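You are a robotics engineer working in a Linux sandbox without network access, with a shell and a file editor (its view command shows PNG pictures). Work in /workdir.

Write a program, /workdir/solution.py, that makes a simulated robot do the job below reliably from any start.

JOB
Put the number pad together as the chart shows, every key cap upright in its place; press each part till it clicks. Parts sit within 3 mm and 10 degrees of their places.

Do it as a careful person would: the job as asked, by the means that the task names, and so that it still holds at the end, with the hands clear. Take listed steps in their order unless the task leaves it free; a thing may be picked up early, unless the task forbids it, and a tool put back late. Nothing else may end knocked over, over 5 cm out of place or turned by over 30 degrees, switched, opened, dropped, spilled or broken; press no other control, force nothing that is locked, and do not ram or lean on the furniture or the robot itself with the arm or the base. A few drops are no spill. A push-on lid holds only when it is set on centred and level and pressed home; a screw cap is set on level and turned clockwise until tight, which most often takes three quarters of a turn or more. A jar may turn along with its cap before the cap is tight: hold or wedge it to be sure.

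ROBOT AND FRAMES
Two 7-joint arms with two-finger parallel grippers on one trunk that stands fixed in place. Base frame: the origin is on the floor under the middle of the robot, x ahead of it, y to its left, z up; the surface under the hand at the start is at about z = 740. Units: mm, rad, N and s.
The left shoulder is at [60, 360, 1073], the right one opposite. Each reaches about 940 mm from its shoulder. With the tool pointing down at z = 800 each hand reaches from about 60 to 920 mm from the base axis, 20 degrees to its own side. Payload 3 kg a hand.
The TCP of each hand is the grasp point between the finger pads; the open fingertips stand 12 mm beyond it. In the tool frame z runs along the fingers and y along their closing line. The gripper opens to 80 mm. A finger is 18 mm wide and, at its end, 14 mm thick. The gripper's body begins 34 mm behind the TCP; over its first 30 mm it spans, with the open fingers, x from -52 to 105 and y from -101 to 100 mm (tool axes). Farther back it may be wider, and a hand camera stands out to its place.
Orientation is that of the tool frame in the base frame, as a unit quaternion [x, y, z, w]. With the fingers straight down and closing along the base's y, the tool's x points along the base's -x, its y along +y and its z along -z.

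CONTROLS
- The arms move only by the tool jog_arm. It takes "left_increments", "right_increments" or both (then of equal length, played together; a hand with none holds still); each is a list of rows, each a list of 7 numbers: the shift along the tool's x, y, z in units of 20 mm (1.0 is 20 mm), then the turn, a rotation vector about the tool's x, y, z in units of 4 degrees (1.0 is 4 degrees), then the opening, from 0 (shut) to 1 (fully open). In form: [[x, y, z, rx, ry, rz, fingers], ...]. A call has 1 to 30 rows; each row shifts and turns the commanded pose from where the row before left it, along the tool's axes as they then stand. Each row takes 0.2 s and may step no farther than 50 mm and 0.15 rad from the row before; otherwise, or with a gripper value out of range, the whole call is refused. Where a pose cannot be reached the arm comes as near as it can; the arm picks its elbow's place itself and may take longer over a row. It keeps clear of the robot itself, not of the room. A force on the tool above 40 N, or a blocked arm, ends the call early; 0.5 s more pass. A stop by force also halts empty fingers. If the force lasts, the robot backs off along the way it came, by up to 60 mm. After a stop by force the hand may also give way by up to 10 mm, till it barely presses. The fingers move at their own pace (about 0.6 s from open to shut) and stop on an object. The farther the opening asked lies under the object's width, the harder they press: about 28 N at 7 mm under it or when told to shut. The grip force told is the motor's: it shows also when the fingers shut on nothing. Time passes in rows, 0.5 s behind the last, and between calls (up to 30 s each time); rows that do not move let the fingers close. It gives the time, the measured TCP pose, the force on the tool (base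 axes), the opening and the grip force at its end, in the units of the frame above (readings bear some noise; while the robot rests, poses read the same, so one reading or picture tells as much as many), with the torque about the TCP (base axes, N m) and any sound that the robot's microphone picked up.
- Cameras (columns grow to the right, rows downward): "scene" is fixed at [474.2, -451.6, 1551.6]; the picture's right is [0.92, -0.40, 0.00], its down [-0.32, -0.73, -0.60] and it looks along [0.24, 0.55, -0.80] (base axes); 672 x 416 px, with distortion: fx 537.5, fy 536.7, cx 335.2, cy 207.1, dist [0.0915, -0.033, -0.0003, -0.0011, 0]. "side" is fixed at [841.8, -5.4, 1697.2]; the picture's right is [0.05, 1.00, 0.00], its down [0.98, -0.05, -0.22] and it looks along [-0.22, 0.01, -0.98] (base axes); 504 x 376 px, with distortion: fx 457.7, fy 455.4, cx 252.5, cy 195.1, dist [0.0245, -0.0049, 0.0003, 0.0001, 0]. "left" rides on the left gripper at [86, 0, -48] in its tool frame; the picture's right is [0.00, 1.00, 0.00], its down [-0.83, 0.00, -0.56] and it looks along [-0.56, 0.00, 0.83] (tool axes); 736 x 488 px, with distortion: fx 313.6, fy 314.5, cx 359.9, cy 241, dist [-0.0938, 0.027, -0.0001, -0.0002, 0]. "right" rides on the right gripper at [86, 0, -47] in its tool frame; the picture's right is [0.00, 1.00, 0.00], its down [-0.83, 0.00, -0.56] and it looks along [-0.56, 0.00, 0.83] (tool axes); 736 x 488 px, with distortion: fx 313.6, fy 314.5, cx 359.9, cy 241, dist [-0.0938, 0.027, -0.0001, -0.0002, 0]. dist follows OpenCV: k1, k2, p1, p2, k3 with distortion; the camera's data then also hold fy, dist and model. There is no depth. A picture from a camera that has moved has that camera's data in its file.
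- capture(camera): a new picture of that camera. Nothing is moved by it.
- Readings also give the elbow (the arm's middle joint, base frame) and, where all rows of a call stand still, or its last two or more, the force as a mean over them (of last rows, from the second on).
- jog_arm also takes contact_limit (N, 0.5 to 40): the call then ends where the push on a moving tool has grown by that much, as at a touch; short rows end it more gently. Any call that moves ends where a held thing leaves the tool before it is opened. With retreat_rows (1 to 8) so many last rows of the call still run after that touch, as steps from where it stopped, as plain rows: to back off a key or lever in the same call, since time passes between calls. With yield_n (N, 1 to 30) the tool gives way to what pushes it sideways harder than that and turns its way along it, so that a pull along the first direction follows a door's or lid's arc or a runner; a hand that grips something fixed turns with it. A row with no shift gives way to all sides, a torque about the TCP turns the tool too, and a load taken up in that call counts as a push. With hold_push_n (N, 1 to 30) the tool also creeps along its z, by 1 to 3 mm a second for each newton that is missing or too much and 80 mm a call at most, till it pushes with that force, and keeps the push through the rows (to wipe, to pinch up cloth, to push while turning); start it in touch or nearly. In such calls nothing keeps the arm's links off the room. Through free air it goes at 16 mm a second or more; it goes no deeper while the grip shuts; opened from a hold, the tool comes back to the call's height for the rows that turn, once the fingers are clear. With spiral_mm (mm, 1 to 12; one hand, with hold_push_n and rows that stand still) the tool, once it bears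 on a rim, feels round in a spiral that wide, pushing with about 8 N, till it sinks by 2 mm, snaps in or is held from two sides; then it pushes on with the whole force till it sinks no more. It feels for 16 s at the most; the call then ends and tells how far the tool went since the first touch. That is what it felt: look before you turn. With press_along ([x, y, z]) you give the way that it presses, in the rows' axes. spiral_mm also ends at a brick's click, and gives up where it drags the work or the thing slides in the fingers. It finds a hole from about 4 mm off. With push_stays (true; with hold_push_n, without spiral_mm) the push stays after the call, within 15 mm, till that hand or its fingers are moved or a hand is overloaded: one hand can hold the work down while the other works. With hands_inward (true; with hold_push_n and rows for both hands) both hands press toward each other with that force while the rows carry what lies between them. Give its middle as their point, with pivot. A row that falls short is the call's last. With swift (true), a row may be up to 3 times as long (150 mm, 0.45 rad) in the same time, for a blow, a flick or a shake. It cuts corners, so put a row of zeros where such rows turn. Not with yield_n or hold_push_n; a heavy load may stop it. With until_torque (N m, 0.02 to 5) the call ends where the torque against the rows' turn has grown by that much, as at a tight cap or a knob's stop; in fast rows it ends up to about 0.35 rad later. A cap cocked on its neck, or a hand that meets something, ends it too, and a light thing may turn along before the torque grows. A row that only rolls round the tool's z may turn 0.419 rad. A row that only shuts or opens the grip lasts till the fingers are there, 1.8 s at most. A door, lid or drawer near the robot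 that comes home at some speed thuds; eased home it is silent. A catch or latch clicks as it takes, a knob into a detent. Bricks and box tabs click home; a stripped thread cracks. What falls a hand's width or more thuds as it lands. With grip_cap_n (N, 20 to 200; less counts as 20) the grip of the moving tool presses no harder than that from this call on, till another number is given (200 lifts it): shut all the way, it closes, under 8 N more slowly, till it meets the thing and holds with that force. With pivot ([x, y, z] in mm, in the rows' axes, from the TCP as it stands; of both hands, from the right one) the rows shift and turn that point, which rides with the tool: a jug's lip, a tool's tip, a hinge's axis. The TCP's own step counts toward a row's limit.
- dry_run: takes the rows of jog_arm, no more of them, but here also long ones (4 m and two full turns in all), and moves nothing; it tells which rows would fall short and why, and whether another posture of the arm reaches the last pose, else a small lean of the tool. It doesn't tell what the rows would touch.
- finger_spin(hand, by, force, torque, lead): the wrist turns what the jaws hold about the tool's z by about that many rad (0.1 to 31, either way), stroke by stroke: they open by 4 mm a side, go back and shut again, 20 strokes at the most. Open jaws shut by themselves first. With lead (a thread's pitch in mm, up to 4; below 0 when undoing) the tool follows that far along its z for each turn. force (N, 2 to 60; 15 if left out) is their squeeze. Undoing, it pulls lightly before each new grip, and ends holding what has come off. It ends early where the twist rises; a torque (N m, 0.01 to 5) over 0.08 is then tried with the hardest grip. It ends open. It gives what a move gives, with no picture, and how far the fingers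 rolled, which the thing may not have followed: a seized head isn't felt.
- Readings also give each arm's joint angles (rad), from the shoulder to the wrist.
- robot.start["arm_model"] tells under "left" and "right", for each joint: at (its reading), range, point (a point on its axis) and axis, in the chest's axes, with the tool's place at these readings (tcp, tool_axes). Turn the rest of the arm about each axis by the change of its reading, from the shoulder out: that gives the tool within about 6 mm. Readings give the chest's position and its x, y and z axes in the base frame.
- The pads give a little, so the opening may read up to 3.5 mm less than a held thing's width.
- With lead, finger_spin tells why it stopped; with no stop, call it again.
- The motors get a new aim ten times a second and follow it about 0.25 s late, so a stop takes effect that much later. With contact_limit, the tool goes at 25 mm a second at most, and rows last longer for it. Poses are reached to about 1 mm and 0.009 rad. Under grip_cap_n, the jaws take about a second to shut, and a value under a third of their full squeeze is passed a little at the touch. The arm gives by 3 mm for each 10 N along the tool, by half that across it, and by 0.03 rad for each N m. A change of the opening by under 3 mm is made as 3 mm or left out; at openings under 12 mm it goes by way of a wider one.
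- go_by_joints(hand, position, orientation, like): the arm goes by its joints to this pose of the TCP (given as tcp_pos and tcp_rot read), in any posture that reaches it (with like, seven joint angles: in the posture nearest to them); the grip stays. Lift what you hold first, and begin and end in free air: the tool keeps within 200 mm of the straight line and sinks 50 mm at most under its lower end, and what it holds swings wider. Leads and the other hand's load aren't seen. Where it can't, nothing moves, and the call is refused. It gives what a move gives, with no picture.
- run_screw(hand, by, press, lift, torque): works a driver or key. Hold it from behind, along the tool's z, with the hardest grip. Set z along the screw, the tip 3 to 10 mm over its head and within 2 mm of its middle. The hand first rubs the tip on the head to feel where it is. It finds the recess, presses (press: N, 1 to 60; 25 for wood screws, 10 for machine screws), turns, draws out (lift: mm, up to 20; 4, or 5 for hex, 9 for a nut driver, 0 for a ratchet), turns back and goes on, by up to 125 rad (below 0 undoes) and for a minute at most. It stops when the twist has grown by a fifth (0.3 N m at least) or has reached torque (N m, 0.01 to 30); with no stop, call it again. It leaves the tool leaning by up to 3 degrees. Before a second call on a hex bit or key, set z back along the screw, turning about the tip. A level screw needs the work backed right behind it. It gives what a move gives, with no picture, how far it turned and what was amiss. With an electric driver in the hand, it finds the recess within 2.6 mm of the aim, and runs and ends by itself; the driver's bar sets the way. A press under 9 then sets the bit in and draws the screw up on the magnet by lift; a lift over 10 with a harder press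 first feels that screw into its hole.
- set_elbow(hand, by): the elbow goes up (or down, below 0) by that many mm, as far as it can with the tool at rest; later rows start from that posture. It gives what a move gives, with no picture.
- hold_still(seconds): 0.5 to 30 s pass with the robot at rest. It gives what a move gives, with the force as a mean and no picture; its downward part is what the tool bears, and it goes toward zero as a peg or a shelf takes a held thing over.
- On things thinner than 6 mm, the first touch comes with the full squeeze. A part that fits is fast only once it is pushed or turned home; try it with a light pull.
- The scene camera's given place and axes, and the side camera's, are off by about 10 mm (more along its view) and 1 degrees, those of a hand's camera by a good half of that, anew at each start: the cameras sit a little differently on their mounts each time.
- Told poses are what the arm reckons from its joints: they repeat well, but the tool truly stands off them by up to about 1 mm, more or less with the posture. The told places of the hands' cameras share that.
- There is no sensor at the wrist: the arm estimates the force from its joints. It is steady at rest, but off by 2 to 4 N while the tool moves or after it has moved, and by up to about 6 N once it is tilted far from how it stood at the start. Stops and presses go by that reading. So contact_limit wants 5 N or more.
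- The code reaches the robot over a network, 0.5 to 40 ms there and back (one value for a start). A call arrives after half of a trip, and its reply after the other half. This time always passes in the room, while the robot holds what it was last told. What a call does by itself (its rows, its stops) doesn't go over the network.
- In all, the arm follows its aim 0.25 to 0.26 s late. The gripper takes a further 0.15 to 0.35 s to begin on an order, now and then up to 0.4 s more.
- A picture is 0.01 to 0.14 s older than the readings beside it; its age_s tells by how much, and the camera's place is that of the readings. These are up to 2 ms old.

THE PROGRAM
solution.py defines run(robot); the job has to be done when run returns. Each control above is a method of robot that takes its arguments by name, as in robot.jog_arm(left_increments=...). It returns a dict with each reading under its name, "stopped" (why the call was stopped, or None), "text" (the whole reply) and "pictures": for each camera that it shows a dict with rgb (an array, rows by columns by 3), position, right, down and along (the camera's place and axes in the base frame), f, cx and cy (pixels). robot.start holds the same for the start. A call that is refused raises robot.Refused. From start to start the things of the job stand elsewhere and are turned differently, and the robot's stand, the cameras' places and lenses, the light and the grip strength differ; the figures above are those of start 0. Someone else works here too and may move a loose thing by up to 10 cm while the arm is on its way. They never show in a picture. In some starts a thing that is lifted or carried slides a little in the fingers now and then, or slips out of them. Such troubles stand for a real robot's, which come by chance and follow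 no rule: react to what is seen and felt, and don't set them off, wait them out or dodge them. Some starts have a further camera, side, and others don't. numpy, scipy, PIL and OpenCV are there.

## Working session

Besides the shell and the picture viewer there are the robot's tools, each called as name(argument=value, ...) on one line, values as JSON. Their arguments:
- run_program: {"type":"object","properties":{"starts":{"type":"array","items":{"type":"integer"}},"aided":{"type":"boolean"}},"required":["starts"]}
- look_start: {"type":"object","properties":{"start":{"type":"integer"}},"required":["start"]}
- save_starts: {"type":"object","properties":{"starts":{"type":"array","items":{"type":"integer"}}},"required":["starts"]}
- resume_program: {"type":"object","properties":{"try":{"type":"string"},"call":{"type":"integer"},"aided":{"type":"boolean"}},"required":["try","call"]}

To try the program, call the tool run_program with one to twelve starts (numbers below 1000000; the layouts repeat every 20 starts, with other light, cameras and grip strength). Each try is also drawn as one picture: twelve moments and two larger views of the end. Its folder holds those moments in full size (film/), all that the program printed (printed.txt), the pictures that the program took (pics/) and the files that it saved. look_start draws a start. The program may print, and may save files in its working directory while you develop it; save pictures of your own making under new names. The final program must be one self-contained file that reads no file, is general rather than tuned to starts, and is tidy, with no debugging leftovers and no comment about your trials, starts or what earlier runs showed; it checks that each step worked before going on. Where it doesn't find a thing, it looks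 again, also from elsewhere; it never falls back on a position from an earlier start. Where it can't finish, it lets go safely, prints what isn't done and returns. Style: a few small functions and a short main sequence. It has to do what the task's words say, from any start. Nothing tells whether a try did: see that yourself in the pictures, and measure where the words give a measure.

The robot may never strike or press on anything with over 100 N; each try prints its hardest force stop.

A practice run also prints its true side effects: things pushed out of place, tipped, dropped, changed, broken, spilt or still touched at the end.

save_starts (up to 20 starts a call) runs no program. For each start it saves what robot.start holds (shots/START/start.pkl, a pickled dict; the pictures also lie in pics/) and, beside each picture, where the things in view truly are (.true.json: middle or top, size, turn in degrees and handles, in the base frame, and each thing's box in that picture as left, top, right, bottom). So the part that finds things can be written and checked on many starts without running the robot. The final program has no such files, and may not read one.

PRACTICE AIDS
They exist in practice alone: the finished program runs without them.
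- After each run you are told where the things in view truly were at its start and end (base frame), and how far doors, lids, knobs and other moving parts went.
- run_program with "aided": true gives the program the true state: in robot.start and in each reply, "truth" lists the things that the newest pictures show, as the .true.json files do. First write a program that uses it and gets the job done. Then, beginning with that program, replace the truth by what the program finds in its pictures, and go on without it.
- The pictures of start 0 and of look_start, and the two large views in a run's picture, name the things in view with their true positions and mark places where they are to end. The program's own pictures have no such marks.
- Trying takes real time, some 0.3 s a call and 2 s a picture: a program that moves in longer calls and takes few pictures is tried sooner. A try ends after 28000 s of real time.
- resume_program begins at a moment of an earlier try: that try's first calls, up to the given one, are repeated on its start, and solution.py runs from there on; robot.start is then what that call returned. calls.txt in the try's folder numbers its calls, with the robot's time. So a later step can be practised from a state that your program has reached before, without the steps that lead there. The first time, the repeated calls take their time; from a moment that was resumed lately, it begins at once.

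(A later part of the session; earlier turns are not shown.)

```bash
cd /workdir && cat src/b_wstray.py src/c_arm.py
```

```text
# ---------------------------------------------------------------- finding a part in any pose

GRID, GRID_MM = 460, 0.4        # cells across the surroundings of a spot, and their size
WINDOW = 66.0                   # how far from the spot a part is looked for


class Outlook:
    """What an eye should see of the world round a spot, drawn on the level plane through the spot."""

    def __init__(self, eye, spot, world):
        self.eye, self.spot = eye, spot
        steps = (np.arange(GRID) - GRID / 2) * GRID_MM
        self.points = spot + np.dstack([*np.meshgrid(steps, steps), np.zeros((GRID, GRID))])
        self.height = np.full((GRID, GRID), -np.inf, np.float32)
        self.colour = np.full((GRID, GRID), LIGHT)
        for solid, pose in world.things:
            self.draw(solid, pose)

    def draw(self, solid, pose):
        corners = carry(pose, solid.corners)
        cells = self.cells(corners) if corners[:, 2].max() < self.eye[2] else np.array([0, GRID * (1 + 1j)])
        box = tuple(slice(*np.clip([side.min(), side.max() + 2], 0, GRID).astype(int)) for side in (cells.imag, cells.real))
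        slopes = (self.points[box] - self.eye) @ pose[:3, :3] @ solid.normals.T + 1e-9
        shares = (solid.offsets - solid.normals @ carry(inverse(pose), self.eye)) / slopes
        enter = np.where(slopes < 0, shares, 0).max(axis=2)
        z = self.eye[2] + enter * (self.spot[2] - self.eye[2])
        hit = (enter < np.where(slopes > 0, shares, np.inf).min(axis=2)) & (z > self.height[box])
        self.height[box][hit], self.colour[box][hit] = z[hit], solid.colour

    def cells(self, points):
        """Where the eye sees points on the plane, as column + 1j * row."""
        rays = points - self.eye
        flat = (self.eye - self.spot)[:2] + rays[..., :2] * (self.spot[2] - self.eye[2]) / rays[..., 2:]
        return (flat @ [1, 1j] / GRID_MM + (GRID + 1) / 2 * (1 + 1j)).astype(np.complex64)


def cell_index(cells):
    row, column = (np.clip(part, 0, GRID - 1).astype(np.int32) for part in (cells.imag, cells.real))
    return row * GRID + column


def blurred(image, mm):
    return cv2.GaussianBlur(image, (0, 0), mm / GRID_MM)


class Relief(Outlook):
    """The heights of the world round a spot: as they are, with each body a little thinner, and a little thicker."""

    def __init__(self, spot, world):
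        super().__init__(spot + 1e5 * UP, spot, world)
        self.thin = cv2.erode(self.height, np.ones((7, 7), np.uint8))
        self.thick = cv2.dilate(self.height, np.ones((5, 5), np.uint8))

    def rise(self, points):
        """How far the points have to be raised to be clear of everything."""
        return float((self.thick.take(cell_index(self.cells(points))) - points[:, 2]).max())


class Evidence(Outlook):
    """An outlook with what a picture truly shows there: its edges, and how far it has each part's colour."""

    def __init__(self, view, spot, world):
        super().__init__(view.pose[:3, 3], spot, world)
        pixels = view.project(self.points)
        self.height[sample(view.clear, pixels, cv2.INTER_NEAREST, cv2.BORDER_CONSTANT) == 0] = np.inf
        self.height[[0, -1]] = self.height[:, [0, -1]] = np.inf
        green = green_mask(view)
        shades, green = sample(shades_of(view, green), pixels), sample(green.astype(np.float32), pixels) > 0.5

        # An edge's direction is kept as a doubled angle, so that both of its senses count alike.
        rises = cv2.Sobel(shades, cv2.CV_32F, 1, 0) + 1j * cv2.Sobel(shades, cv2.CV_32F, 0, 1)
        edges = -np.sum(rises ** 2, axis=2)
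        edges /= np.abs(edges) + 0.12
        self.rough = np.abs(edges)
        self.edges = [sum(unit * (blurred(part, mm) - 0.7 * blurred(part, 3.5 * mm)) * gain
                          for unit, part in ((1, edges.real.copy()), (1j, edges.imag.copy())))
                      for mm, gain in ((1.2, 2.2), (0.45, 1.5))]

        brightness, warmth = shades[..., 0], shades[..., 0] - shades[..., 2]
        looks = {LIGHT: np.minimum((brightness - 0.1) / 0.35, (warmth - 0.17) / 0.08),
                 DARK: np.minimum((0.4 - brightness) / 0.25, (warmth + 0.1) / 0.1),
                 BLUE: np.maximum((0.02 - warmth) / 0.1, (warmth - 0.6) / 0.3)}
        self.looks = {}
        for colour, look in looks.items():
            look = np.where(green, -1, np.clip(look, -1, 1))
            foreseen = cv2.dilate((self.colour == colour).astype(np.uint8), np.ones((5, 5), np.uint8)) > 0
            self.looks[colour] = np.where(foreseen, np.minimum(look, 0.3), look) - 0.7 * self.rough


class Trials:
    """Judges many poses of a solid at once. Poses are given as rotations and places of its middle."""

    def __init__(self, solid, pictures, relief):
        self.solid, self.pictures, self.relief = solid, pictures, relief

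        # Points along the edges and, a little inward, on the faces, each as a mix of the corners.
        corners = np.eye(len(solid.corners))
        shares = np.linspace(0.12, 0.88, 3 if solid.round else 5)[:, None]
        along = corners[solid.edges[:, :1]] * (1 - shares) + corners[solid.edges[:, 1:2]] * shares
        members = np.abs(solid.normals @ solid.corners.T - solid.offsets[:, None]) < 1e-6
        middles = members / members.sum(axis=1)[:, None]
        inward = 0.76 * along[:, None, ::2] + 0.24 * middles[solid.edges[:, 2:]][:, :, None]
        self.along, self.inward = (mix.reshape(-1, len(corners)).T.astype(np.float32) for mix in (along, inward))
        self.skin = np.hstack([self.along, self.inward, middles.T.astype(np.float32)])

    def corners(self, rotations, places):
        return (self.solid.corners - self.solid.middle) @ rotations.transpose(0, 2, 1) + places[:, None]

    def grounded(self, rotations, places):
        """The places, raised or lowered so that the solid neither floats nor sinks into anything."""
        corners = self.corners(rotations, places)
        under, z = cell_index(self.relief.cells(corners) @ self.skin), corners[..., 2] @ self.skin
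        least, most = ((ground.take(under) - z).max(axis=1) for ground in (self.relief.thin, self.relief.thick))
        return places + np.clip(0, least - 2.5, most + 2.5)[:, None] * UP

    def scores(self, rotations, places, fine):
        solid, shape = self.solid, (len(places), len(self.solid.edges))
        corners = self.corners(rotations, places)
        edge_z, face_z = (corners[..., 2].astype(np.float32) @ mix + 1.5 for mix in (self.along, self.inward))
        sums = np.zeros((4, len(places)))
        for picture in self.pictures:
            eye = ((picture.eye - places)[:, None] @ rotations)[:, 0] + solid.middle
            facing = ((eye @ solid.normals.T - solid.offsets) / np.linalg.norm(eye, axis=1)[:, None])[:, solid.edges[:, 2:]]
            cells = picture.cells(corners)
            runs = cells[:, solid.edges[:, 1]] - cells[:, solid.edges[:, 0]]
            lengths = np.abs(runs) + 1e-6
            at = cell_index(cells @ self.along)
            edges = (picture.edges[fine].take(at) * (picture.height.take(at) < edge_z)).reshape(*shape, -1).mean(axis=2)
            edge_weights = lengths * np.array([0, 1, 0 if solid.round else 0.6])[(facing > 0).sum(axis=2)]
            at = cell_index(cells @ self.inward)
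            looks = picture.looks[solid.colour].take(at) * (picture.height.take(at) < face_z)
            face_weights = lengths[..., None] * np.maximum(facing, 0)
            sums += [np.sum(edge_weights * (edges * np.conj(runs / lengths) ** 2).real, axis=1), edge_weights.sum(axis=1),
                     np.sum(face_weights * looks.reshape(*shape, 2, -1).mean(axis=3), axis=(1, 2)), face_weights.sum(axis=(1, 2))]
        return sums[0] / sums[1] + 0.5 * sums[2] / sums[3]

    def judge(self, rotations, places, fine=False):
        """The grounded places and the score of each pose."""
        batches = [slice(first, first + 1000) for first in range(0, len(places), 1000)]
        places = np.vstack([self.grounded(rotations[batch], places[batch]) for batch in batches])
        return places, np.hstack([self.scores(rotations[batch], places[batch], fine) for batch in batches])


def resting_rotations(solid):
    """The solid on each face that it can rest on, in steps of yaw."""
    rests = [np.eye(3)] if solid.round else [turn(axis, degrees) for axis, degrees in (
        ("x", 0), ("x", 180), ("x", 98), ("y", 98))]
    return np.array([turn("z", yaw) @ rest for rest in rests for yaw in range(0, 360, 6)])


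def locate(solid, pictures, relief):
    """The pose near the spot that the pictures bear out best, and its score.

    Poses are drawn at random, resting or tilted; the best are then shaken, less and less."""
    trials, random = Trials(solid, pictures, relief), np.random.default_rng(0)
    count = 20000 if solid.round else 150000
    rotations = random.choice(resting_rotations(solid), count)
    tilts = random.normal(size=(count, 3)) * random.choice([0, 0.4], (count, 1))
    rotations = Rotation.from_rotvec(tilts).as_matrix() @ rotations
    places = relief.spot + np.c_[random.uniform(-WINDOW, WINDOW, (count, 2)), np.full(count, -100)]
    places, scores = trials.judge(rotations, places)
    flips = np.array([np.eye(3)] * 12 + [turn(axis, degrees) for axis in "xyz" for degrees in (90, 180, 270)])
    for keep, shake in ((1000, 3.0), (500, 2.5), (250, 2.0), (120, 1.4), (60, 1.0), (30, 0.6), (10, 0.35), (4, 0.2)):
        best = np.argsort(-scores)[:keep]
        rotations, places, tries = rotations[best], places[best], min(count // 15 // keep + 2, 200)
        for _ in range(3):
            steps = random.normal(size=(keep, tries, 6)) * shake * random.uniform(0.2, 1, (keep, tries, 1))
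            turned = rotations[:, None] @ random.choice(flips, (keep, tries))
            steps[:, 0], turned[:, 0] = 0, rotations
            turned = Rotation.from_rotvec(steps[..., 3:].reshape(-1, 3) * 2 / solid.size.max()).as_matrix() @ turned.reshape(-1, 3, 3)
            moved, scores = trials.judge(turned, (places[:, None] + steps[..., :3]).reshape(-1, 3), shake < 1.2)
            best = scores.reshape(keep, tries).argmax(axis=1) + tries * np.arange(keep)
            rotations, places, scores = turned[best], moved[best], scores[best]
    best = np.argmax(scores)
    return frame(places[best] - rotations[best] @ solid.middle, rotations[best]), float(scores[best])


# ---------------------------------------------------------------- the arms

REACH = 709.0           # of the wrist's middle from the shoulder
TABLE_Z = 740.0
GRIP_N = 20
REST_JOINTS = [0.0, 0.25, 0.0, 1.95, 0.0, 0.8, 0.0]
BODY = np.array([*product((-38, 0, 38), np.linspace(-101, 101, 9), [-34]),
                 *product((-52, 60, 82, 105), (-28, 0, 28), [-34]), *product([-55], (-45, 0, 45), (-64, -100))])
SWEEP = np.array([turn("z", degrees) @ [110, 0, -34] for degrees in range(0, 360, 15)])     # of the body as it turns


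class Trouble(Exception):
    """A step did not work as it should."""


class DeadEnd(Exception):
    """The job cannot go on."""


def hand_rotation(yaw=0.0, pitch=0.0, roll=0.0):
    """Fingers down, the camera toward the robot at yaw 0; pitch leans them away from the camera."""
    return turn("z", yaw) @ turn("y", -pitch) @ turn("x", roll) @ DOWN


def lowest(rotation, opening):
    """How far the fingertips reach below the TCP."""
    half = opening / 2 + FINGER_THICK
    return -carry(frame(rotation=rotation), rectangle(FINGER_WIDTH, 2 * half, TIP))[:, 2].min()


class Arm:
    def __init__(self, robot, side):
        self.robot, self.side = robot, side
        self.sign = 1 if side == "left" else -1
        self.shoulder = np.array([60.0, 360.0 * self.sign, 1073.0])
        self.rest = frame([660, 380 * self.sign, 1010], DOWN)
        self.reading = robot.start
        self.aim, self.opening = self.pose, min(self.gap, 80.0)
        self.mount = np.zeros(6)
        self.pad = None             # the pad's pose as this arm's camera and joints tell it
        self.chart = None           # the chart as a thing to keep clear of
        self.clicked = False

    @property
    def pose(self):
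        return frame(self.reading[self.side + "_tcp_pos"],
                     Rotation.from_quat(self.reading[self.side + "_tcp_rot"]).as_matrix())

    @property
    def gap(self):
        return self.reading[self.side + "_finger_gap"]

    @property
    def holding(self):
        return self.opening == 0 and self.gap > 5 and self.reading[self.side + "_finger_force"] > 8

    @property
    def parked(self):
        return np.linalg.norm(self.pose[:3, 3] - self.rest[:3, 3]) < 10

    def split(self, pose):
        """A hand's rotation as its yaw, counted within the wrist's range, and the lean that is left."""
        rotation = pose[:3, :3] @ DOWN
        yaw = self.sign * ((self.sign * yaw_of(rotation) + 235) % 360 - 235)
        return np.array([yaw, *Rotation.from_matrix(turn("z", -yaw) @ rotation).as_rotvec(degrees=True)])

    def reaches(self, pose, beyond=0.0):
        axis = pose[:3, 2]
        wrist = pose[:3, 3] - 207 * axis - self.shoulder
        across = np.linalg.norm(wrist - (wrist @ axis) * axis)
        twist = self.sign * (self.split(pose)[0] - np.degrees(np.arctan2(wrist[1], wrist[0])))
        return np.hypot(wrist @ axis, across - 88) <= REACH + beyond and -185 < twist < 105

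    def remoteness(self, point):
        """A price on a point that is too far out for the hand to lean every way."""
        return 0.4 * max(0, np.linalg.norm((point - self.shoulder)[:2]) - 735)

    def path(self, start, goal, step=35.0):
        """Poses from the start to the goal, a row apart."""
        first, last = self.split(start), self.split(goal)
        shift = goal[:3, 3] - start[:3, 3]
        count = int(np.ceil(max(1, np.linalg.norm(shift) / step, np.linalg.norm(last - first) / 7)))
        poses = [start]
        for share in np.arange(1, count + 1) / count:
            yaw, *lean = first + share * (last - first)
            poses.append(frame(start[:3, 3] + share * shift,
                               turn("z", yaw) @ Rotation.from_rotvec(lean, degrees=True).as_matrix() @ DOWN))
        return poses

    def rows(self, start, goal, step):
        poses = np.array(self.path(start, goal, step))
        return [[*change[:3, 3] / 20, *Rotation.from_matrix(change[:3, :3]).as_rotvec(degrees=True) / 4]
                for change in inverse(poses[:-1]) @ poses[1:]]

    def move(self, goal=None, opening=None, step=35.0, rest=0, free=True, **options):
        """Moves straight to the goal; gives the reason of a stop, or None.

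        In free air the way is reckoned from the measured pose, which takes up the arm's lag; in
        touch it is reckoned from the pose last asked for."""
        self.opening = self.opening if opening is None else opening
        rows = [] if goal is None else self.rows(self.pose if free else self.aim, goal, step)
        rows = [[float(value) for value in (*row, self.opening / 80)] for row in rows + [[0] * 6] * rest]
        self.aim = self.aim if goal is None else goal
        for first in range(0, len(rows), 30):
            held = self.holding
            self.take_in(self.robot.jog_arm(**{self.side + "_increments": rows[first:first + 30]},
                                            grip_cap_n=GRIP_N, **options))
            note(self, goal)  # dev
            stop = self.reading["stopped"]
            self.aim = self.pose if stop else self.aim
            if "left the tool" in (stop or "") or (held and self.gap < 3):
                raise Trouble("it slipped out of the fingers")
            if stop:
                return stop
        return None

    def take_in(self, reading):
        self.reading = reading
        self.clicked |= any("snap" in line or "click" in line
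                            for line in reading["text"].splitlines() if line.startswith("heard"))

    def go(self, goal, opening=None, step=35.0, rest=0):
        """Moves through free air and checks the arrival."""
        for _ in range(2):
            if self.move(goal, opening, step, rest):
                raise Trouble(f"the {self.side} hand was stopped on its way")
            if np.linalg.norm(self.pose[:3, 3] - goal[:3, 3]) < 4:
                return
            self.bend_elbow()
        raise Trouble(f"the {self.side} hand did not get to {np.round(goal[:3, 3])}")

    def swing(self, goal, joints):
        """Goes to the goal by the joints, in the posture nearest to the given one."""
        with suppress(self.robot.Refused):
            self.take_in(self.robot.go_by_joints(hand=self.side, position=goal[:3, 3].tolist(), like=joints,
                                                 orientation=Rotation.from_matrix(goal[:3, :3]).as_quat().tolist()))
            note(self, goal)  # dev
        self.aim = self.pose

    def bend_elbow(self):
        """Brings the arm back if it is at full stretch, where it no longer follows rows."""
        joints = list(self.reading[self.side + "_joint angles"])
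        event("not there", np.round(joints, 2))  # dev
        if joints[3] < 0.55:
            joints[1], joints[3] = joints[1] - 0.4, 0.9
            self.swing(shifted(self.pose, [-12, 6 * self.sign, 15]), joints)

    def travel(self, goal, clear_z, opening=None, rest=0):
        """Goes to the goal with the fingertips above clear_z on the way."""
        opening = self.opening if opening is None else opening
        least = clear_z + max(lowest(pose[:3, :3], max(opening, self.gap)) for pose in (self.pose, goal))
        if self.pose[2, 3] < least - 3:
            self.move(shifted(self.aim, (least - self.aim[2, 3]) * UP), free=False)
        over = shifted(goal, max(least - goal[2, 3], 0) * UP)
        if not all(self.reaches(pose, 5) for pose in self.path(self.pose, over)[1:-1]):
            event("detour")  # dev
            for pose in (self.pose, over):
                self.go(shifted(pose, (self.shoulder - pose[:3, 3]) * [0.1, 0.1, 0]), opening)
        if goal[2, 3] < least - 3:
            self.go(over, opening)
        self.go(goal, opening, rest=rest)

    def look(self):
        """A picture from the hand's camera, taken once the arm has come to rest."""
        self.move(rest=2)
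        picture = self.robot.capture(camera=self.side)["pictures"][self.side]
        view = View(picture, self.mount, self.pose, self.gap)
        keep(self, picture, view)  # dev
        return view

    def viewpoint(self, target, distance, yaw, pitch):
        """A pose from which the camera sees the target clear of the fingers, leaning as reach and chart need."""
        for extra, roll in sorted(product(range(0, 41, 4), range(-24, 25, 4)), key=lambda lean: np.hypot(*lean)):
            rotation = hand_rotation(yaw, pitch + extra, roll)
            pose = frame(target - rotation @ (CAMERA_AT + distance * np.array([-0.42, 0, 0.907])), rotation)
            if self.reaches(pose) and (self.chart is None or self.chart.room(carry(pose, SWEEP)) > 8):
                return pose
        raise Trouble(f"the {self.side} camera cannot get over {np.round(target)}")

    def park(self):
        """Takes the arm out of the way and unwinds its shoulder."""
        if not self.parked:
            with suppress(Trouble):
                self.travel(self.rest, TABLE_Z + 70)
            if self.pose[2, 3] > TABLE_Z + 150:
                self.swing(self.rest, REST_JOINTS)
        if not self.parked:
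            raise Trouble(f"the {self.side} arm did not get out of the way")
```

```bash
cd /workdir && cat src/d_setup.py src/e_bench.py src/f_handling.py
```

```text
# ---------------------------------------------------------------- getting to know the workplace

def over_pad(arm):
    """The height above which the fingertips clear everything on the pad."""
    return (TABLE_Z + 25 if arm.pad is None else arm.pad[2, 3]) + 46


def look_at(arm, target, distance, yaw=0.0, pitch=0.0, opening=80):
    goal = arm.viewpoint(np.asarray(target, float), distance, yaw, pitch)
    rise = over_pad(arm) + lowest(goal[:3, :3], opening) - goal[2, 3]
    arm.travel(shifted(goal, max(rise, 0) * UP), over_pad(arm), opening, rest=1)
    return arm.look()


def find_pad(arm, guesses):
    """Looks at each guess, then around them, till the pad's stems show."""
    z = TABLE_Z + 10 + STEM_Z
    around = [np.mean(guesses, axis=0) + [dx, dy, 0] for dx, dy in product((0, -120, 120), (0, 180, -180))]
    for guess in [*guesses, *around]:
        try:
            view = look_at(arm, [*guess[:2], z], 190)
        except Trouble:
            continue
        stems = match_stems(view, z)
        if stems:
            return view, *stems
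    raise Trouble("the pad was not found")


def feel_mat(arm, views):
    """The mat's height, felt with the shut fingers on a bare spot beside the pad."""
    greens = [green_mask(view).astype(np.uint8) for view in views]
    patch = np.array([(x, y, 0) for x, y in product(range(-14, 15, 4), range(-18, 19, 4))])
    spots = [carry(arm.pad, [x, y, 0]) for x, y in sorted(product(range(-100, 100, 5), range(-150, 151, 5)),
                                                          key=lambda xy: np.hypot(*xy))]
    bare = [spot for spot in spots if arm.reaches(frame(spot + 40 * UP, DOWN)) and np.any(
        [sample(green, view.project(spot + patch), cv2.INTER_NEAREST, cv2.BORDER_CONSTANT)
         for view, green in zip(views, greens)], axis=0).all()]
    for spot in bare[:40:10]:
        arm.travel(frame(spot + (TIP + 14) * UP, DOWN), over_pad(arm), opening=0)
        arm.move(frame(spot + (TIP - 8) * UP, DOWN), step=2, contact_limit=7)
        z, touched = arm.pose[2, 3] - TIP, arm.reading["stopped"]
        arm.move(shifted(arm.aim, 20 * UP), free=False)
        if touched and abs(z - spot[2]) < 6:
            return z
    raise Trouble("the mat could not be felt")


def calibrate(arm, guesses):
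    """Learns where the hand's camera truly sits and where the pad is, from several views of the stems."""
    sightings = [find_pad(arm, guesses)]
    z = TABLE_Z + 10 + STEM_Z
    arm.pad = rough_pad(*sightings[0], z)
    for yaw, pitch, distance in ((0, 0, 145), (35, 0, 160), (0, 28, 175), (-45, 0, 155), (-90, 0, 150),
                                 (-90, 25, 175)):
        view = look_at(arm, carry(arm.pad, [0, 0, STEM_Z]), distance, arm.sign * yaw, pitch)
        stems = match_stems(view, z)
        if stems:
            sightings.append((view, *stems))
    if len(sightings) < 5:
        raise Trouble(f"the {arm.side} camera saw the stems too seldom")
    arm.mount, arm.pad, misfit = fit_mount(sightings, arm.pad)
    say("free fit", arm.side, arm.mount[:3], np.degrees(arm.mount[3:]), arm.pad[:3, 3], misfit)  # dev
    for view, _, _ in sightings:
        view.pose = nudged(view.told, arm.mount)
    mat_z = feel_mat(arm, [view for view, _, _ in sightings[::3]])
    arm.mount, arm.pad, misfit = fit_mount(sightings, arm.pad, mat_z)
    say("felt fit", arm.side, arm.mount[:3], np.degrees(arm.mount[3:]), arm.pad[:3, 3], yaw_of(arm.pad), misfit)  # dev
    if misfit > 1.5:
        raise Trouble(f"the {arm.side} camera's views of the stems do not agree")


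def find_chart(arm):
    """Looks along the far side of the pad for the chart and reads it; None if this arm does not see it."""
    for side, ahead, height in product((120, 0, 240), (90, 40), (200, 240)):
        goal = frame(carry(arm.pad, [ahead, side * arm.sign, height]), hand_rotation(yaw_of(arm.pad), 28))
        if arm.reaches(goal):
            arm.travel(goal, over_pad(arm), 80, rest=1)
            chart = read_chart(arm.look())
            if chart:
                return chart
    return None


class Bench:
    """What is known of the work: the chart, the mat, the loose parts and the places that are filled."""

    def __init__(self, robot):
        self.arms = Arm(robot, "right"), Arm(robot, "left")
        self.busy = self.arms[0]
        self.prints = self.chart = None
        self.outline = np.zeros((1, 2), np.float32)     # of the mat, in the pad's frame
        self.loose, self.strays, self.filled = [], [], []
        self.last_at = None         # where a part was last seen or held
        self.failures = []          # where rescues have not got their part

    def make_way_for(self, arm):
        self.busy = arm
        for other in self.arms:
            if other is not arm:
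                other.park()

    def arm_near(self, point):
        return self.arms[int(point[1] > self.arms[0].pad[1, 3])]

    def failures_at(self, point):
        return sum(np.linalg.norm(point - failure) < 6 for failure in self.failures)

    def update(self, arm, view):
        """Takes in the parts that a view shows, and forgets those in whose place it shows bare mat."""
        green = green_mask(view).astype(np.uint8)
        self.loose = [part for part in self.loose if not sample(
            green, view.project([carry(part.pose, part.solid.middle)]), cv2.INTER_NEAREST, cv2.BORDER_CONSTANT)[0]]
        for seen in find_parts(view, arm.pad, self.prints):
            known = [part for part in self.loose if apart(part.pose, seen.pose) < 12]
            if not any(part.solid is seen.solid and part.sharpness > 1.3 * seen.sharpness
                       and apart(part.pose, seen.pose) < 4 for part in known):
                self.loose = [part for part in self.loose if part not in known] + [seen]

    def extend_mat(self, arm, view):
        for patch in blobs(green_mask(view), 20000)[:1]:
            points = view.on_plane(pixels_of(patch)[::11], arm.pad[2, 3])
            points = carry(inverse(arm.pad), points[np.linalg.norm(points - view.pose[:3, 3], axis=1) < 240])
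            self.outline = cv2.convexHull(np.vstack([self.outline, points[:, :2]]).astype(np.float32))[:, 0]

    def survey(self, arm, yaw=0.0):
        """Looks over the arm's half of the mat."""
        self.make_way_for(arm)
        TAG[0] = "survey"  # dev
        for x in (-55, 0, 60, 120):
            view = look_at(arm, carry(arm.pad, [x, 165 * arm.sign, 5]), 140, arm.sign * yaw)
            self.extend_mat(arm, view)
            self.update(arm, view)

    def assignment(self):
        """For each open place whose part is known: that part, and its pose turned the way it belongs."""
        places = [place for place in PLACES if place not in self.filled]
        misfits, poses = np.ones((len(places), len(self.loose))), {}
        for (i, place), (j, part) in product(enumerate(places), enumerate(self.loose)):
            if place.seat in (part.readings or ()):
                misfits[i, j], poses[i, j] = part.readings[place.seat]
            elif place.solid is part.solid and not place.seat:
                turned = part.solid is COVER and part.pose[0, 0] < 0
                misfits[i, j], poses[i, j] = 0, part.pose @ level((0, 0, 0), 180 * turned)
        return {places[i]: (self.loose[j], poses[i, j])
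                for i, j in zip(*linear_sum_assignment(np.minimum(misfits, 0.25))) if misfits[i, j] < 0.25}

    def missing(self):
        """The open places whose part is not known to stand on the mat."""
        known = self.assignment()
        return [place for place in PLACES if place not in self.filled and place not in known]

    def mat(self, pad):
        middle, (length, width), yaw = cv2.minAreaRect(self.outline)
        return block(0, 0, length, width, 0, -MAT_THICK, GREEN), pad @ level((*middle, 0), yaw)

    def inland(self, pad, points):
        """How far the points are, at the least, from the mat's edge; below 0 off the mat."""
        solid, pose = self.mat(pad)
        return np.min(solid.size[:2] / 2 - np.abs(carry(inverse(pose), points)[..., :2]))

    def seated(self, pad):
        return [(place.solid, pad @ place.pose) for place in self.filled]

    def follow_pad(self, view, near, *hiding):
        """The pad's pose as the view shows it. If it has been shifted, both arms take note of that."""
        known = self.busy.pad
        bare = [place.seat for place in PLACES if place.seat and place not in self.filled]
        seen = track_pad(view, known, near, bare, World([(TABLE, known), *self.seated(known), *hiding]))
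        say("pad shift", (seen - known)[:2, 3])  # dev
        for arm in self.arms if apart(seen, known) > 0.9 else []:
            arm.pad = shifted(arm.pad, 0.4 * (seen - known)[:3, 3])
        return seen

    def obstacles(self, pad, but=None):
        """All that stands on the mat and the table."""
        return World([(CHART, self.chart), *((solid, pad) for solid in PAD_BLOCKS), *self.seated(pad),
                      *((part.solid, part.pose) for part in self.loose + self.strays if part is not but)])

    def world(self, pad, but=None):
        return World([(TABLE, pad), self.mat(pad), *self.obstacles(pad, but).things])


# ---------------------------------------------------------------- holding a part

TIP_LIFT = 0.9          # of the fingertips over what lies under them when they take a part


@dataclass
class Grip:
    arm: Arm
    hand: np.ndarray    # the hand's pose in the part's frame
    width: float
    opening: float

    def holds(self):
        return -3.5 < self.arm.gap - self.width < 1


def finger_points(width, opening, heights=(0, 6)):
    """Points of the space that the fingers take as they shut, at such heights over their tips."""
    points = np.array([(x, y, TIP - height) for height in heights for x in np.linspace(-9, 9, 5) for y in np.linspace(
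        width / 2 + 1.5, opening / 2 + FINGER_THICK + 0.45 * max(height - 10, 0), 5)])
    return np.vstack([points, points * [1, -1, 1]])


def awkward(arm, hand, easiest=-45):
    """A price on a hand's yaw."""
    return abs(arm.sign * arm.split(hand)[0] - easiest) / 30


def shut_on(arm, goal):
    """Lowers the open fingers to the goal and shuts them."""
    arm.go(shifted(goal, 17 * UP), rest=1)
    if not arm.move(shifted(goal, 4 * UP), step=4, contact_limit=10):
        arm.move(goal, step=2, contact_limit=10)
    if arm.pose[2, 3] > goal[2, 3] + 1.5:
        raise Trouble("the fingers met something on the way down")
    arm.move(opening=0, rest=5)


def let_go(arm):
    """Opens the fingers a little and lifts them clear."""
    arm.move(opening=min(arm.gap + 5.5, 80), rest=4)
    arm.move(shifted(arm.aim, max(over_pad(arm) + TIP - arm.aim[2, 3], 0) * UP), step=12, free=False)


def set_down(arm, goal, clear_z):
    """Carries what the hand holds over the goal, lowers it till it touches and lets it go."""
    arm.travel(shifted(goal, 17 * UP), clear_z)
    arm.move(shifted(goal, -6 * UP), step=2, contact_limit=6)
    let_go(arm)


@contextmanager
def taking(bench, arm, goal):
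    """If taking a part at the goal or carrying it goes wrong, it is set back there and the hand is freed."""
    bench.last_at = goal[:3, 3]
    try:
        yield
    except Trouble:
        if arm.holding and arm.pose[2, 3] > goal[2, 3] + 3:
            event("put back")  # dev
            with suppress(Trouble):
                set_down(arm, goal, over_pad(arm))
        bench.last_at = arm.pose[:3, 3]
        let_go(arm)
        raise
    bench.last_at = arm.pose[:3, 3]
```

```bash
cd /workdir && cat src/g_rescue.py
```

```text
# ---------------------------------------------------------------- fetching back parts that have gone astray

LEANS = range(-45, 26, 5)       # pitches that the gripper's body allows close to the mat
STALK = 0, 4, 8, 13, 19, 26, 35, 46     # heights along a finger
STROKE = 24.0                   # how far a part is pushed
FOUND = 0.55                    # the least score of a part that is truly there


def look_round(bench, spot):
    """Pictures of a spot from all sides that the nearer arm can get to."""
    arm, views = bench.arm_near(spot), []
    bench.make_way_for(arm)
    TAG[0] = "hunt"  # dev
    for yaw, pitch in ((45, 12), (0, 0), (-45, 18), (-90, 0), (-135, 12), (-175, 5)):
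        with suppress(Trouble):
            views.append(look_at(arm, spot, 150, arm.sign * yaw, pitch))
            bench.follow_pad(views[-1], spot)
    return views


def strays_near(bench, spot):
    """Notes those of the missing parts that lie near the spot, the plainest first."""
    views, wanted = look_round(bench, spot), [place.solid for place in bench.missing()]
    LOG[-1].update(spot=spot, count=len(views), filled=[nm(p) for p in bench.filled], outline=bench.outline, chart=bench.chart, found=[], loose=[(SOLIDS.index(p.solid), p.pose) for p in bench.loose])  # dev
    while wanted and len(views) > 2:
        world = bench.world(bench.busy.pad)
        pictures, relief = [Evidence(view, spot, world) for view in views], Relief(spot, world)
        pose, score, solid = max(((*locate(solid, pictures, relief), solid) for solid in dict.fromkeys(wanted)),
                                 key=lambda found: found[1])
        event("locate at", np.round(spot[:2]), SOLIDS.index(solid), brief(pose), round(score, 2))  # dev
        LOG[-1]["found"].append((SOLIDS.index(solid), pose, score))  # dev
        if score < FOUND:
            break
        bench.strays.append(Sighting(solid, pose, score))
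        wanted.remove(solid)


def hunt(bench):
    """Looks for the missing parts in any pose, farther and farther from where one was last."""
    pad = bench.busy.pad
    bench.loose = [part for part, _ in bench.assignment().values()]
    start = np.append((pad[:3, 3] if bench.last_at is None else bench.last_at)[:2], pad[2, 3] + 12)
    for steps in sorted(product(range(-6, 7), repeat=2), key=lambda steps: np.hypot(*steps)):
        spot = start + np.append(steps, 0) * 1.6 * WINDOW
        if bench.inland(pad, spot) > -100 and bench.busy.chart.room([spot]) > -20:
            strays_near(bench, spot)
            if bench.strays:
                return
    raise DeadEnd("a part was not found")


def unrest(solid, rotation):
    """A price on letting a part go turned like this, by the face that it then falls on and its tilt."""
    down = -rotation[2]
    if solid is CELL:
        return 60 * abs(down[1])
    if solid is COVER:
        return 60 * np.hypot(*down[:2])
    ways = (solid.offsets - solid.normals @ solid.middle) / np.maximum(solid.normals @ down, 1e-6)
    return [60, 60, 60, 60, 0, 120][np.argmin(ways)] + 0.25 * np.degrees(np.arccos(np.clip(-down[2], -1, 1)))


def lean_price(pitch):
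    return 0.1 * abs(pitch) + 0.3 * max(0, pitch - 15, -35 - pitch)


def righting(solid, held):
    """The pitches for setting down a part that is turned like this in the hand, cheapest first, with their prices."""
    prices = {pitch: unrest(solid, hand_rotation(0, pitch) @ held) for pitch in range(-65, 46, 5)}
    return sorted((np.mean([prices[pitch + off] for off in range(-20, 21, 10)]) + lean_price(pitch), pitch)
                  for pitch in LEANS)


def filling(solid):
    """Points 1.5 mm apart all through a solid."""
    points = np.array(list(product(*(middle + np.arange(-30, 31) * 1.5 for middle in solid.middle))))
    return points[(points @ solid.normals.T < solid.offsets).all(axis=1)]


def closings(part):
    """Rotations of the hand that close about along an axis of the part, and the edges that stand out along it."""
    edges = carry(part.pose, np.vstack(np.linspace(*part.solid.corners[part.solid.edges[:, :2].T], 19)))
    for axis in [part.pose[:3, 1], np.cross(part.pose[:3, 1], UP)] if part.solid.round else part.pose[:3, :3].T:
        axis = axis / np.linalg.norm(axis)
        widest = [edges[out > out.max() - 0.5] for out in (edges @ axis, -edges @ axis)]
        for skew, pitch, roll in product((0, -15, 15, 180, 165, 195), LEANS, (0, 5, -5, 10, -10, 15, -15)):
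            rotation = hand_rotation(np.degrees(np.arctan2(-axis[0], axis[1])) + skew, pitch, roll)
            along = rotation[:, 1] @ axis
            if abs(along) > 0.75:
                yield rotation, np.cross(axis * np.sign(along), rotation[:, 1]), widest, lean_price(pitch) + abs(roll)


def lowered_onto(inside, relief, hand):
    """Centres the fingers on a part's points and raises them clear of the rest: the hand, the width, the area held."""
    local = carry(inverse(hand), inside)
    across = local[np.abs(local[:, 0]) < 14, 1]
    if len(across) < 20 or np.ptp(across) > 55:
        return hand, 0, 0
    width = np.ptp(across) + 1
    hand = shifted(hand, hand[:3, 1] * (across.max() + across.min()) / 2)
    hand = shifted(hand, max(0.0, relief.rise(carry(hand, finger_points(width, width + 6, STALK))) + TIP_LIFT) * UP)
    local = carry(inverse(hand), inside)
    return hand, width, np.sum((np.abs(local[:, 0]) < 9) & (np.abs(local[:, 2] - TIP + 9) < 9)) * 1.5 ** 3 / width


def shortfall(hand, widest):
    """How far the finger pads end short of where a part is widest; a part that is held short is squeezed out."""
    locals_ = [carry(inverse(hand), points) for points in widest]
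    return max(np.percentile(np.hypot(np.maximum(np.abs(local[:, 0]) - 9, 0), np.maximum(local[:, 2] - TIP, 0)), 10)
               for local in locals_)


def rescue_grips(bench, part):
    """The sound grips on a part as it lies, priced by how well they hold it and how far they let it be righted."""
    solid, world = part.solid, bench.world(bench.busy.pad, part)
    middle, inside = carry(part.pose, solid.middle), carry(part.pose, filling(solid))
    relief, highest = Relief(middle, world), 110 - 50 * bench.failures_at(middle)
    slides = [slide for slide in (0, 3, -3, 6, -6, 10, -10, 15, -15, 28, -28) if abs(slide) < 0.45 * solid.size.max()]
    for rotation, twist, widest, base in closings(part):
        # The shutting fingers turn the part square to them.
        squared = frame(middle, Rotation.from_rotvec(twist).as_matrix()) @ frame(-middle) @ part.pose
        base += 23 * np.linalg.norm(twist) + 110 * twist @ twist
        turn_price = righting(solid, rotation.T @ squared[:3, :3])[0][0] if base < highest else 0
        for slide in slides if base < highest else []:
            aim = middle + np.cross(rotation[:, 1], UP) * slide - 3 * UP
            hand, width, bite = lowered_onto(inside, relief, frame(aim - (TIP - 5) * rotation[:, 2], rotation))
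            arms = [arm for arm in bench.arms if bite > 25 and arm.reaches(hand) and arm.reaches(shifted(hand, 60 * UP))]
            if arms:
                above = world.room(carry(hand, BODY))
                price = base + 0.4 * abs(slide) + 0.2 * width + 0.005 * max(0, 140 - bite) ** 2
                price += 6 * max(0, 5 - above) + 10 * max(0, shortfall(hand, widest) - 1.2) ** 2
                for arm in arms if above > -3 and price < highest else []:
                    yield (price + turn_price + 5 * (arm is not bench.arm_near(middle)) + awkward(arm, hand),
                           hand, Grip(arm, inverse(squared) @ hand, width, width + 6))


def free_spots(bench, grip, part):
    """The hand's poses for setting a held part down with room all round it, as nearly upright as can be; best first."""
    arm, held, solid = grip.arm, inverse(grip.hand), part.solid
    others, world = bench.obstacles(arm.pad, part), bench.world(arm.pad, part)
    spots = [carry(arm.pad, [x, y * arm.sign, 0]) for x, y in product(range(-95, 100, 10), range(90, 280, 10))]
    spots.sort(key=lambda spot: -min(others.room([spot + UP]), bench.inland(arm.pad, spot) + 10))
    fingers = finger_points(grip.width, grip.opening, (0, 8, 19, 35))
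    shape = np.vstack([solid.corners, filling(solid)[::53]])
    options = []
    for (price, pitch), yaw in product(righting(solid, held[:3, :3])[:3], range(-195, 106, 15)):
        hand = frame(rotation=hand_rotation(arm.sign * yaw, pitch))
        corners = carry(hand @ held, solid.corners)
        hand = shifted(hand, -np.append(corners[:, :2].mean(axis=0),
                                        min(corners[:, 2].min(), -lowest(hand[:3, :3], grip.width))))
        for spot in spots[:80:2]:
            goal = shifted(hand, spot)
            points = carry(goal @ held, shape)
            spare, inland, above = others.room(points), bench.inland(arm.pad, points), world.room(carry(goal, BODY))
            if min(spare, inland, above + 3, others.room(carry(goal, fingers))) > 3 and arm.reaches(shifted(goal, -9 * UP)):
                options.append((price + 2 * max(0, 26 - spare) + max(0, 22 - inland) + 2 * max(0, 6 - above)
                                + awkward(arm, goal, -45 + 1.6 * min(pitch, 0)) + apart(goal, part.pose) / 60
                                + arm.remoteness(spot), goal))
    if not options:
        raise DeadEnd("there is no free spot on the mat")
    return [goal for _, goal in sorted(options, key=lambda option: option[0])]


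def headings(bench, part, relief):
    """The level ways to push a part, priced by what it has to climb and by how handy it lies afterwards."""
    pad = bench.busy.pad
    others, points = bench.obstacles(pad, part), carry(part.pose, np.vstack([part.solid.corners, filling(part.solid)[::5]]))
    for way in (turn("z", heading)[:, 0] for heading in range(0, 360, 15)):
        climb = max(relief.rise(points + length * way) for length in np.linspace(4, STROKE, 5))
        end = points + STROKE * way
        yield (4 * max(climb, 0) - min(others.room(end), 15) + max(0, 15 - bench.inland(pad, end))
               + bench.arm_near(end[0]).remoteness(end.mean(axis=0))), way


def pushes(bench, part):
    """The ways to push a part along with the shut fingertips, priced also by how well these get behind it."""
    world, itself = bench.world(bench.busy.pad, part), World([(part.solid, part.pose)])
    middle, fingers = carry(part.pose, part.solid.middle), finger_points(-3, 0, STALK)
    relief, top = Relief(middle, world), Relief(middle, itself)
    for (base, way), quarter, pitch, roll in product(headings(bench, part, relief), (0, 90, 180, 270),
                                                     (0, 12, 24, -20, -40), (0, 10, -10, 18, -18)):
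        rotation = hand_rotation(np.degrees(np.arctan2(way[1], way[0])) + quarter, pitch, roll)
        points = fingers @ rotation.T
        for behind in range(0, 46, 4):
            start, stroke = frame(middle - behind * way - points[np.argsort(points[:, 2])[:10]].mean(axis=0), rotation), (behind / 2 + STROKE - 8) * way
            arms = [arm for arm in bench.arms if arm.reaches(start) and arm.reaches(shifted(start, stroke))]
            if arms:
                swept = carry(start, fingers) + np.linspace(0, 1, 9)[:, None, None] * stroke
                rise = max(relief.rise(swept.reshape(-1, 3)) + TIP_LIFT, top.rise(swept[0]) + TIP_LIFT)
                start, catch = shifted(start, rise * UP), -itself.room(swept + rise * UP).min()
                above = min(world.room(carry(start, BODY) + shift) for shift in (0, stroke))
                for arm in arms if above > 0 and catch > 1.5 else []:
                    yield (base + 10 * max(0, 4 - catch) + 0.2 * behind + lean_price(pitch) + 0.3 * abs(roll)
                           + 4 * max(0, 6 - above) + awkward(arm, start), arm, start, stroke)


def push(bench, part):
    """Pushes a part that the fingers cannot take; after a failure in the same spot, in some other way."""
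    middle = carry(part.pose, part.solid.middle)
    random, spread = np.random.default_rng(len(bench.failures)), 3 * bench.failures_at(middle)
    options = [(price + spread * random.gumbel(), *how) for price, *how in pushes(bench, part)]
    if not options or bench.failures_at(middle) > 7:
        raise DeadEnd("a part lies where the fingers cannot get it")
    price, arm, start, stroke = min(options, key=lambda option: option[0])
    event("push", arm.side, "price", round(price), "from", np.round(start[:3, 3]), np.round(arm.split(start)[:3]), "by", np.round(stroke))  # dev
    bench.failures.append(middle)
    bench.make_way_for(arm)
    bench.loose, bench.strays, bench.last_at = [], [], middle
    arm.travel(shifted(start, 17 * UP), over_pad(arm) + 20, opening=0, rest=1)
    if not arm.move(start, step=2, contact_limit=5) and arm.move(shifted(start, stroke), step=0.8, contact_limit=5):
        # It has caught on something: tip it over that.
        arm.move(shifted(arm.aim, 10 * stroke / np.linalg.norm(stroke) + 16 * UP), step=1.2, free=False, contact_limit=9)
    arm.move(shifted(arm.aim, 40 * UP), step=10, free=False)


def rescue(bench, parts, suits=lambda pose: True):
    """Takes the part that is easiest to get at and sets it down on a free spot, if possible in a pose that suits."""
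    options = [(*option, part) for part in parts for option in rescue_grips(bench, part)]
    if not options:
        return push(bench, parts[0])
    price, start, grip, part = min(options, key=lambda option: option[0])
    arm, goals = grip.arm, free_spots(bench, grip, part)
    goal = next((goal for goal in goals[:40] if suits(goal @ inverse(grip.hand))), goals[0])
    event("rescue", arm.side, "price", round(price), "w", round(grip.width), "from", np.round(start[:3, 3]), np.round(arm.split(start)[:3]), "to", np.round(goal[:3, 3]), np.round(arm.split(goal)[:3]), "tilt", brief(goal @ inverse(grip.hand))[4])  # dev
    bench.make_way_for(arm)
    bench.loose, bench.strays = [other for other in bench.loose if other is not part], []
    bench.failures.append(carry(part.pose, part.solid.middle))
    high = over_pad(arm) + 20
    arm.travel(shifted(start, 30 * UP), high, grip.opening)
    with taking(bench, arm, start):
        shut_on(arm, start)
        TAG[0] = "rescue grip"; arm.look()  # dev
        if not grip.width - 9 < arm.gap < grip.width + 3:
            raise Trouble("the fingers did not close on it")
        set_down(arm, goal, high)
    bench.failures.pop()


def gather(bench):
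    """Sees to it that every part that is still needed stands upright on the mat, apart from the others."""
    for yaw in (0, 0, 0, -40, 30, 0, -40, 30):
        for arm in sorted(bench.arms, key=lambda arm: arm is not bench.busy):
            if bench.missing():
                bench.survey(arm, yaw)
        if not bench.missing():
            return
        say("missing", [nm(p) for p in bench.missing()])  # dev
        hunt(bench)
        rescue(bench, bench.strays)
    raise Trouble("a part could not be set upright")
```

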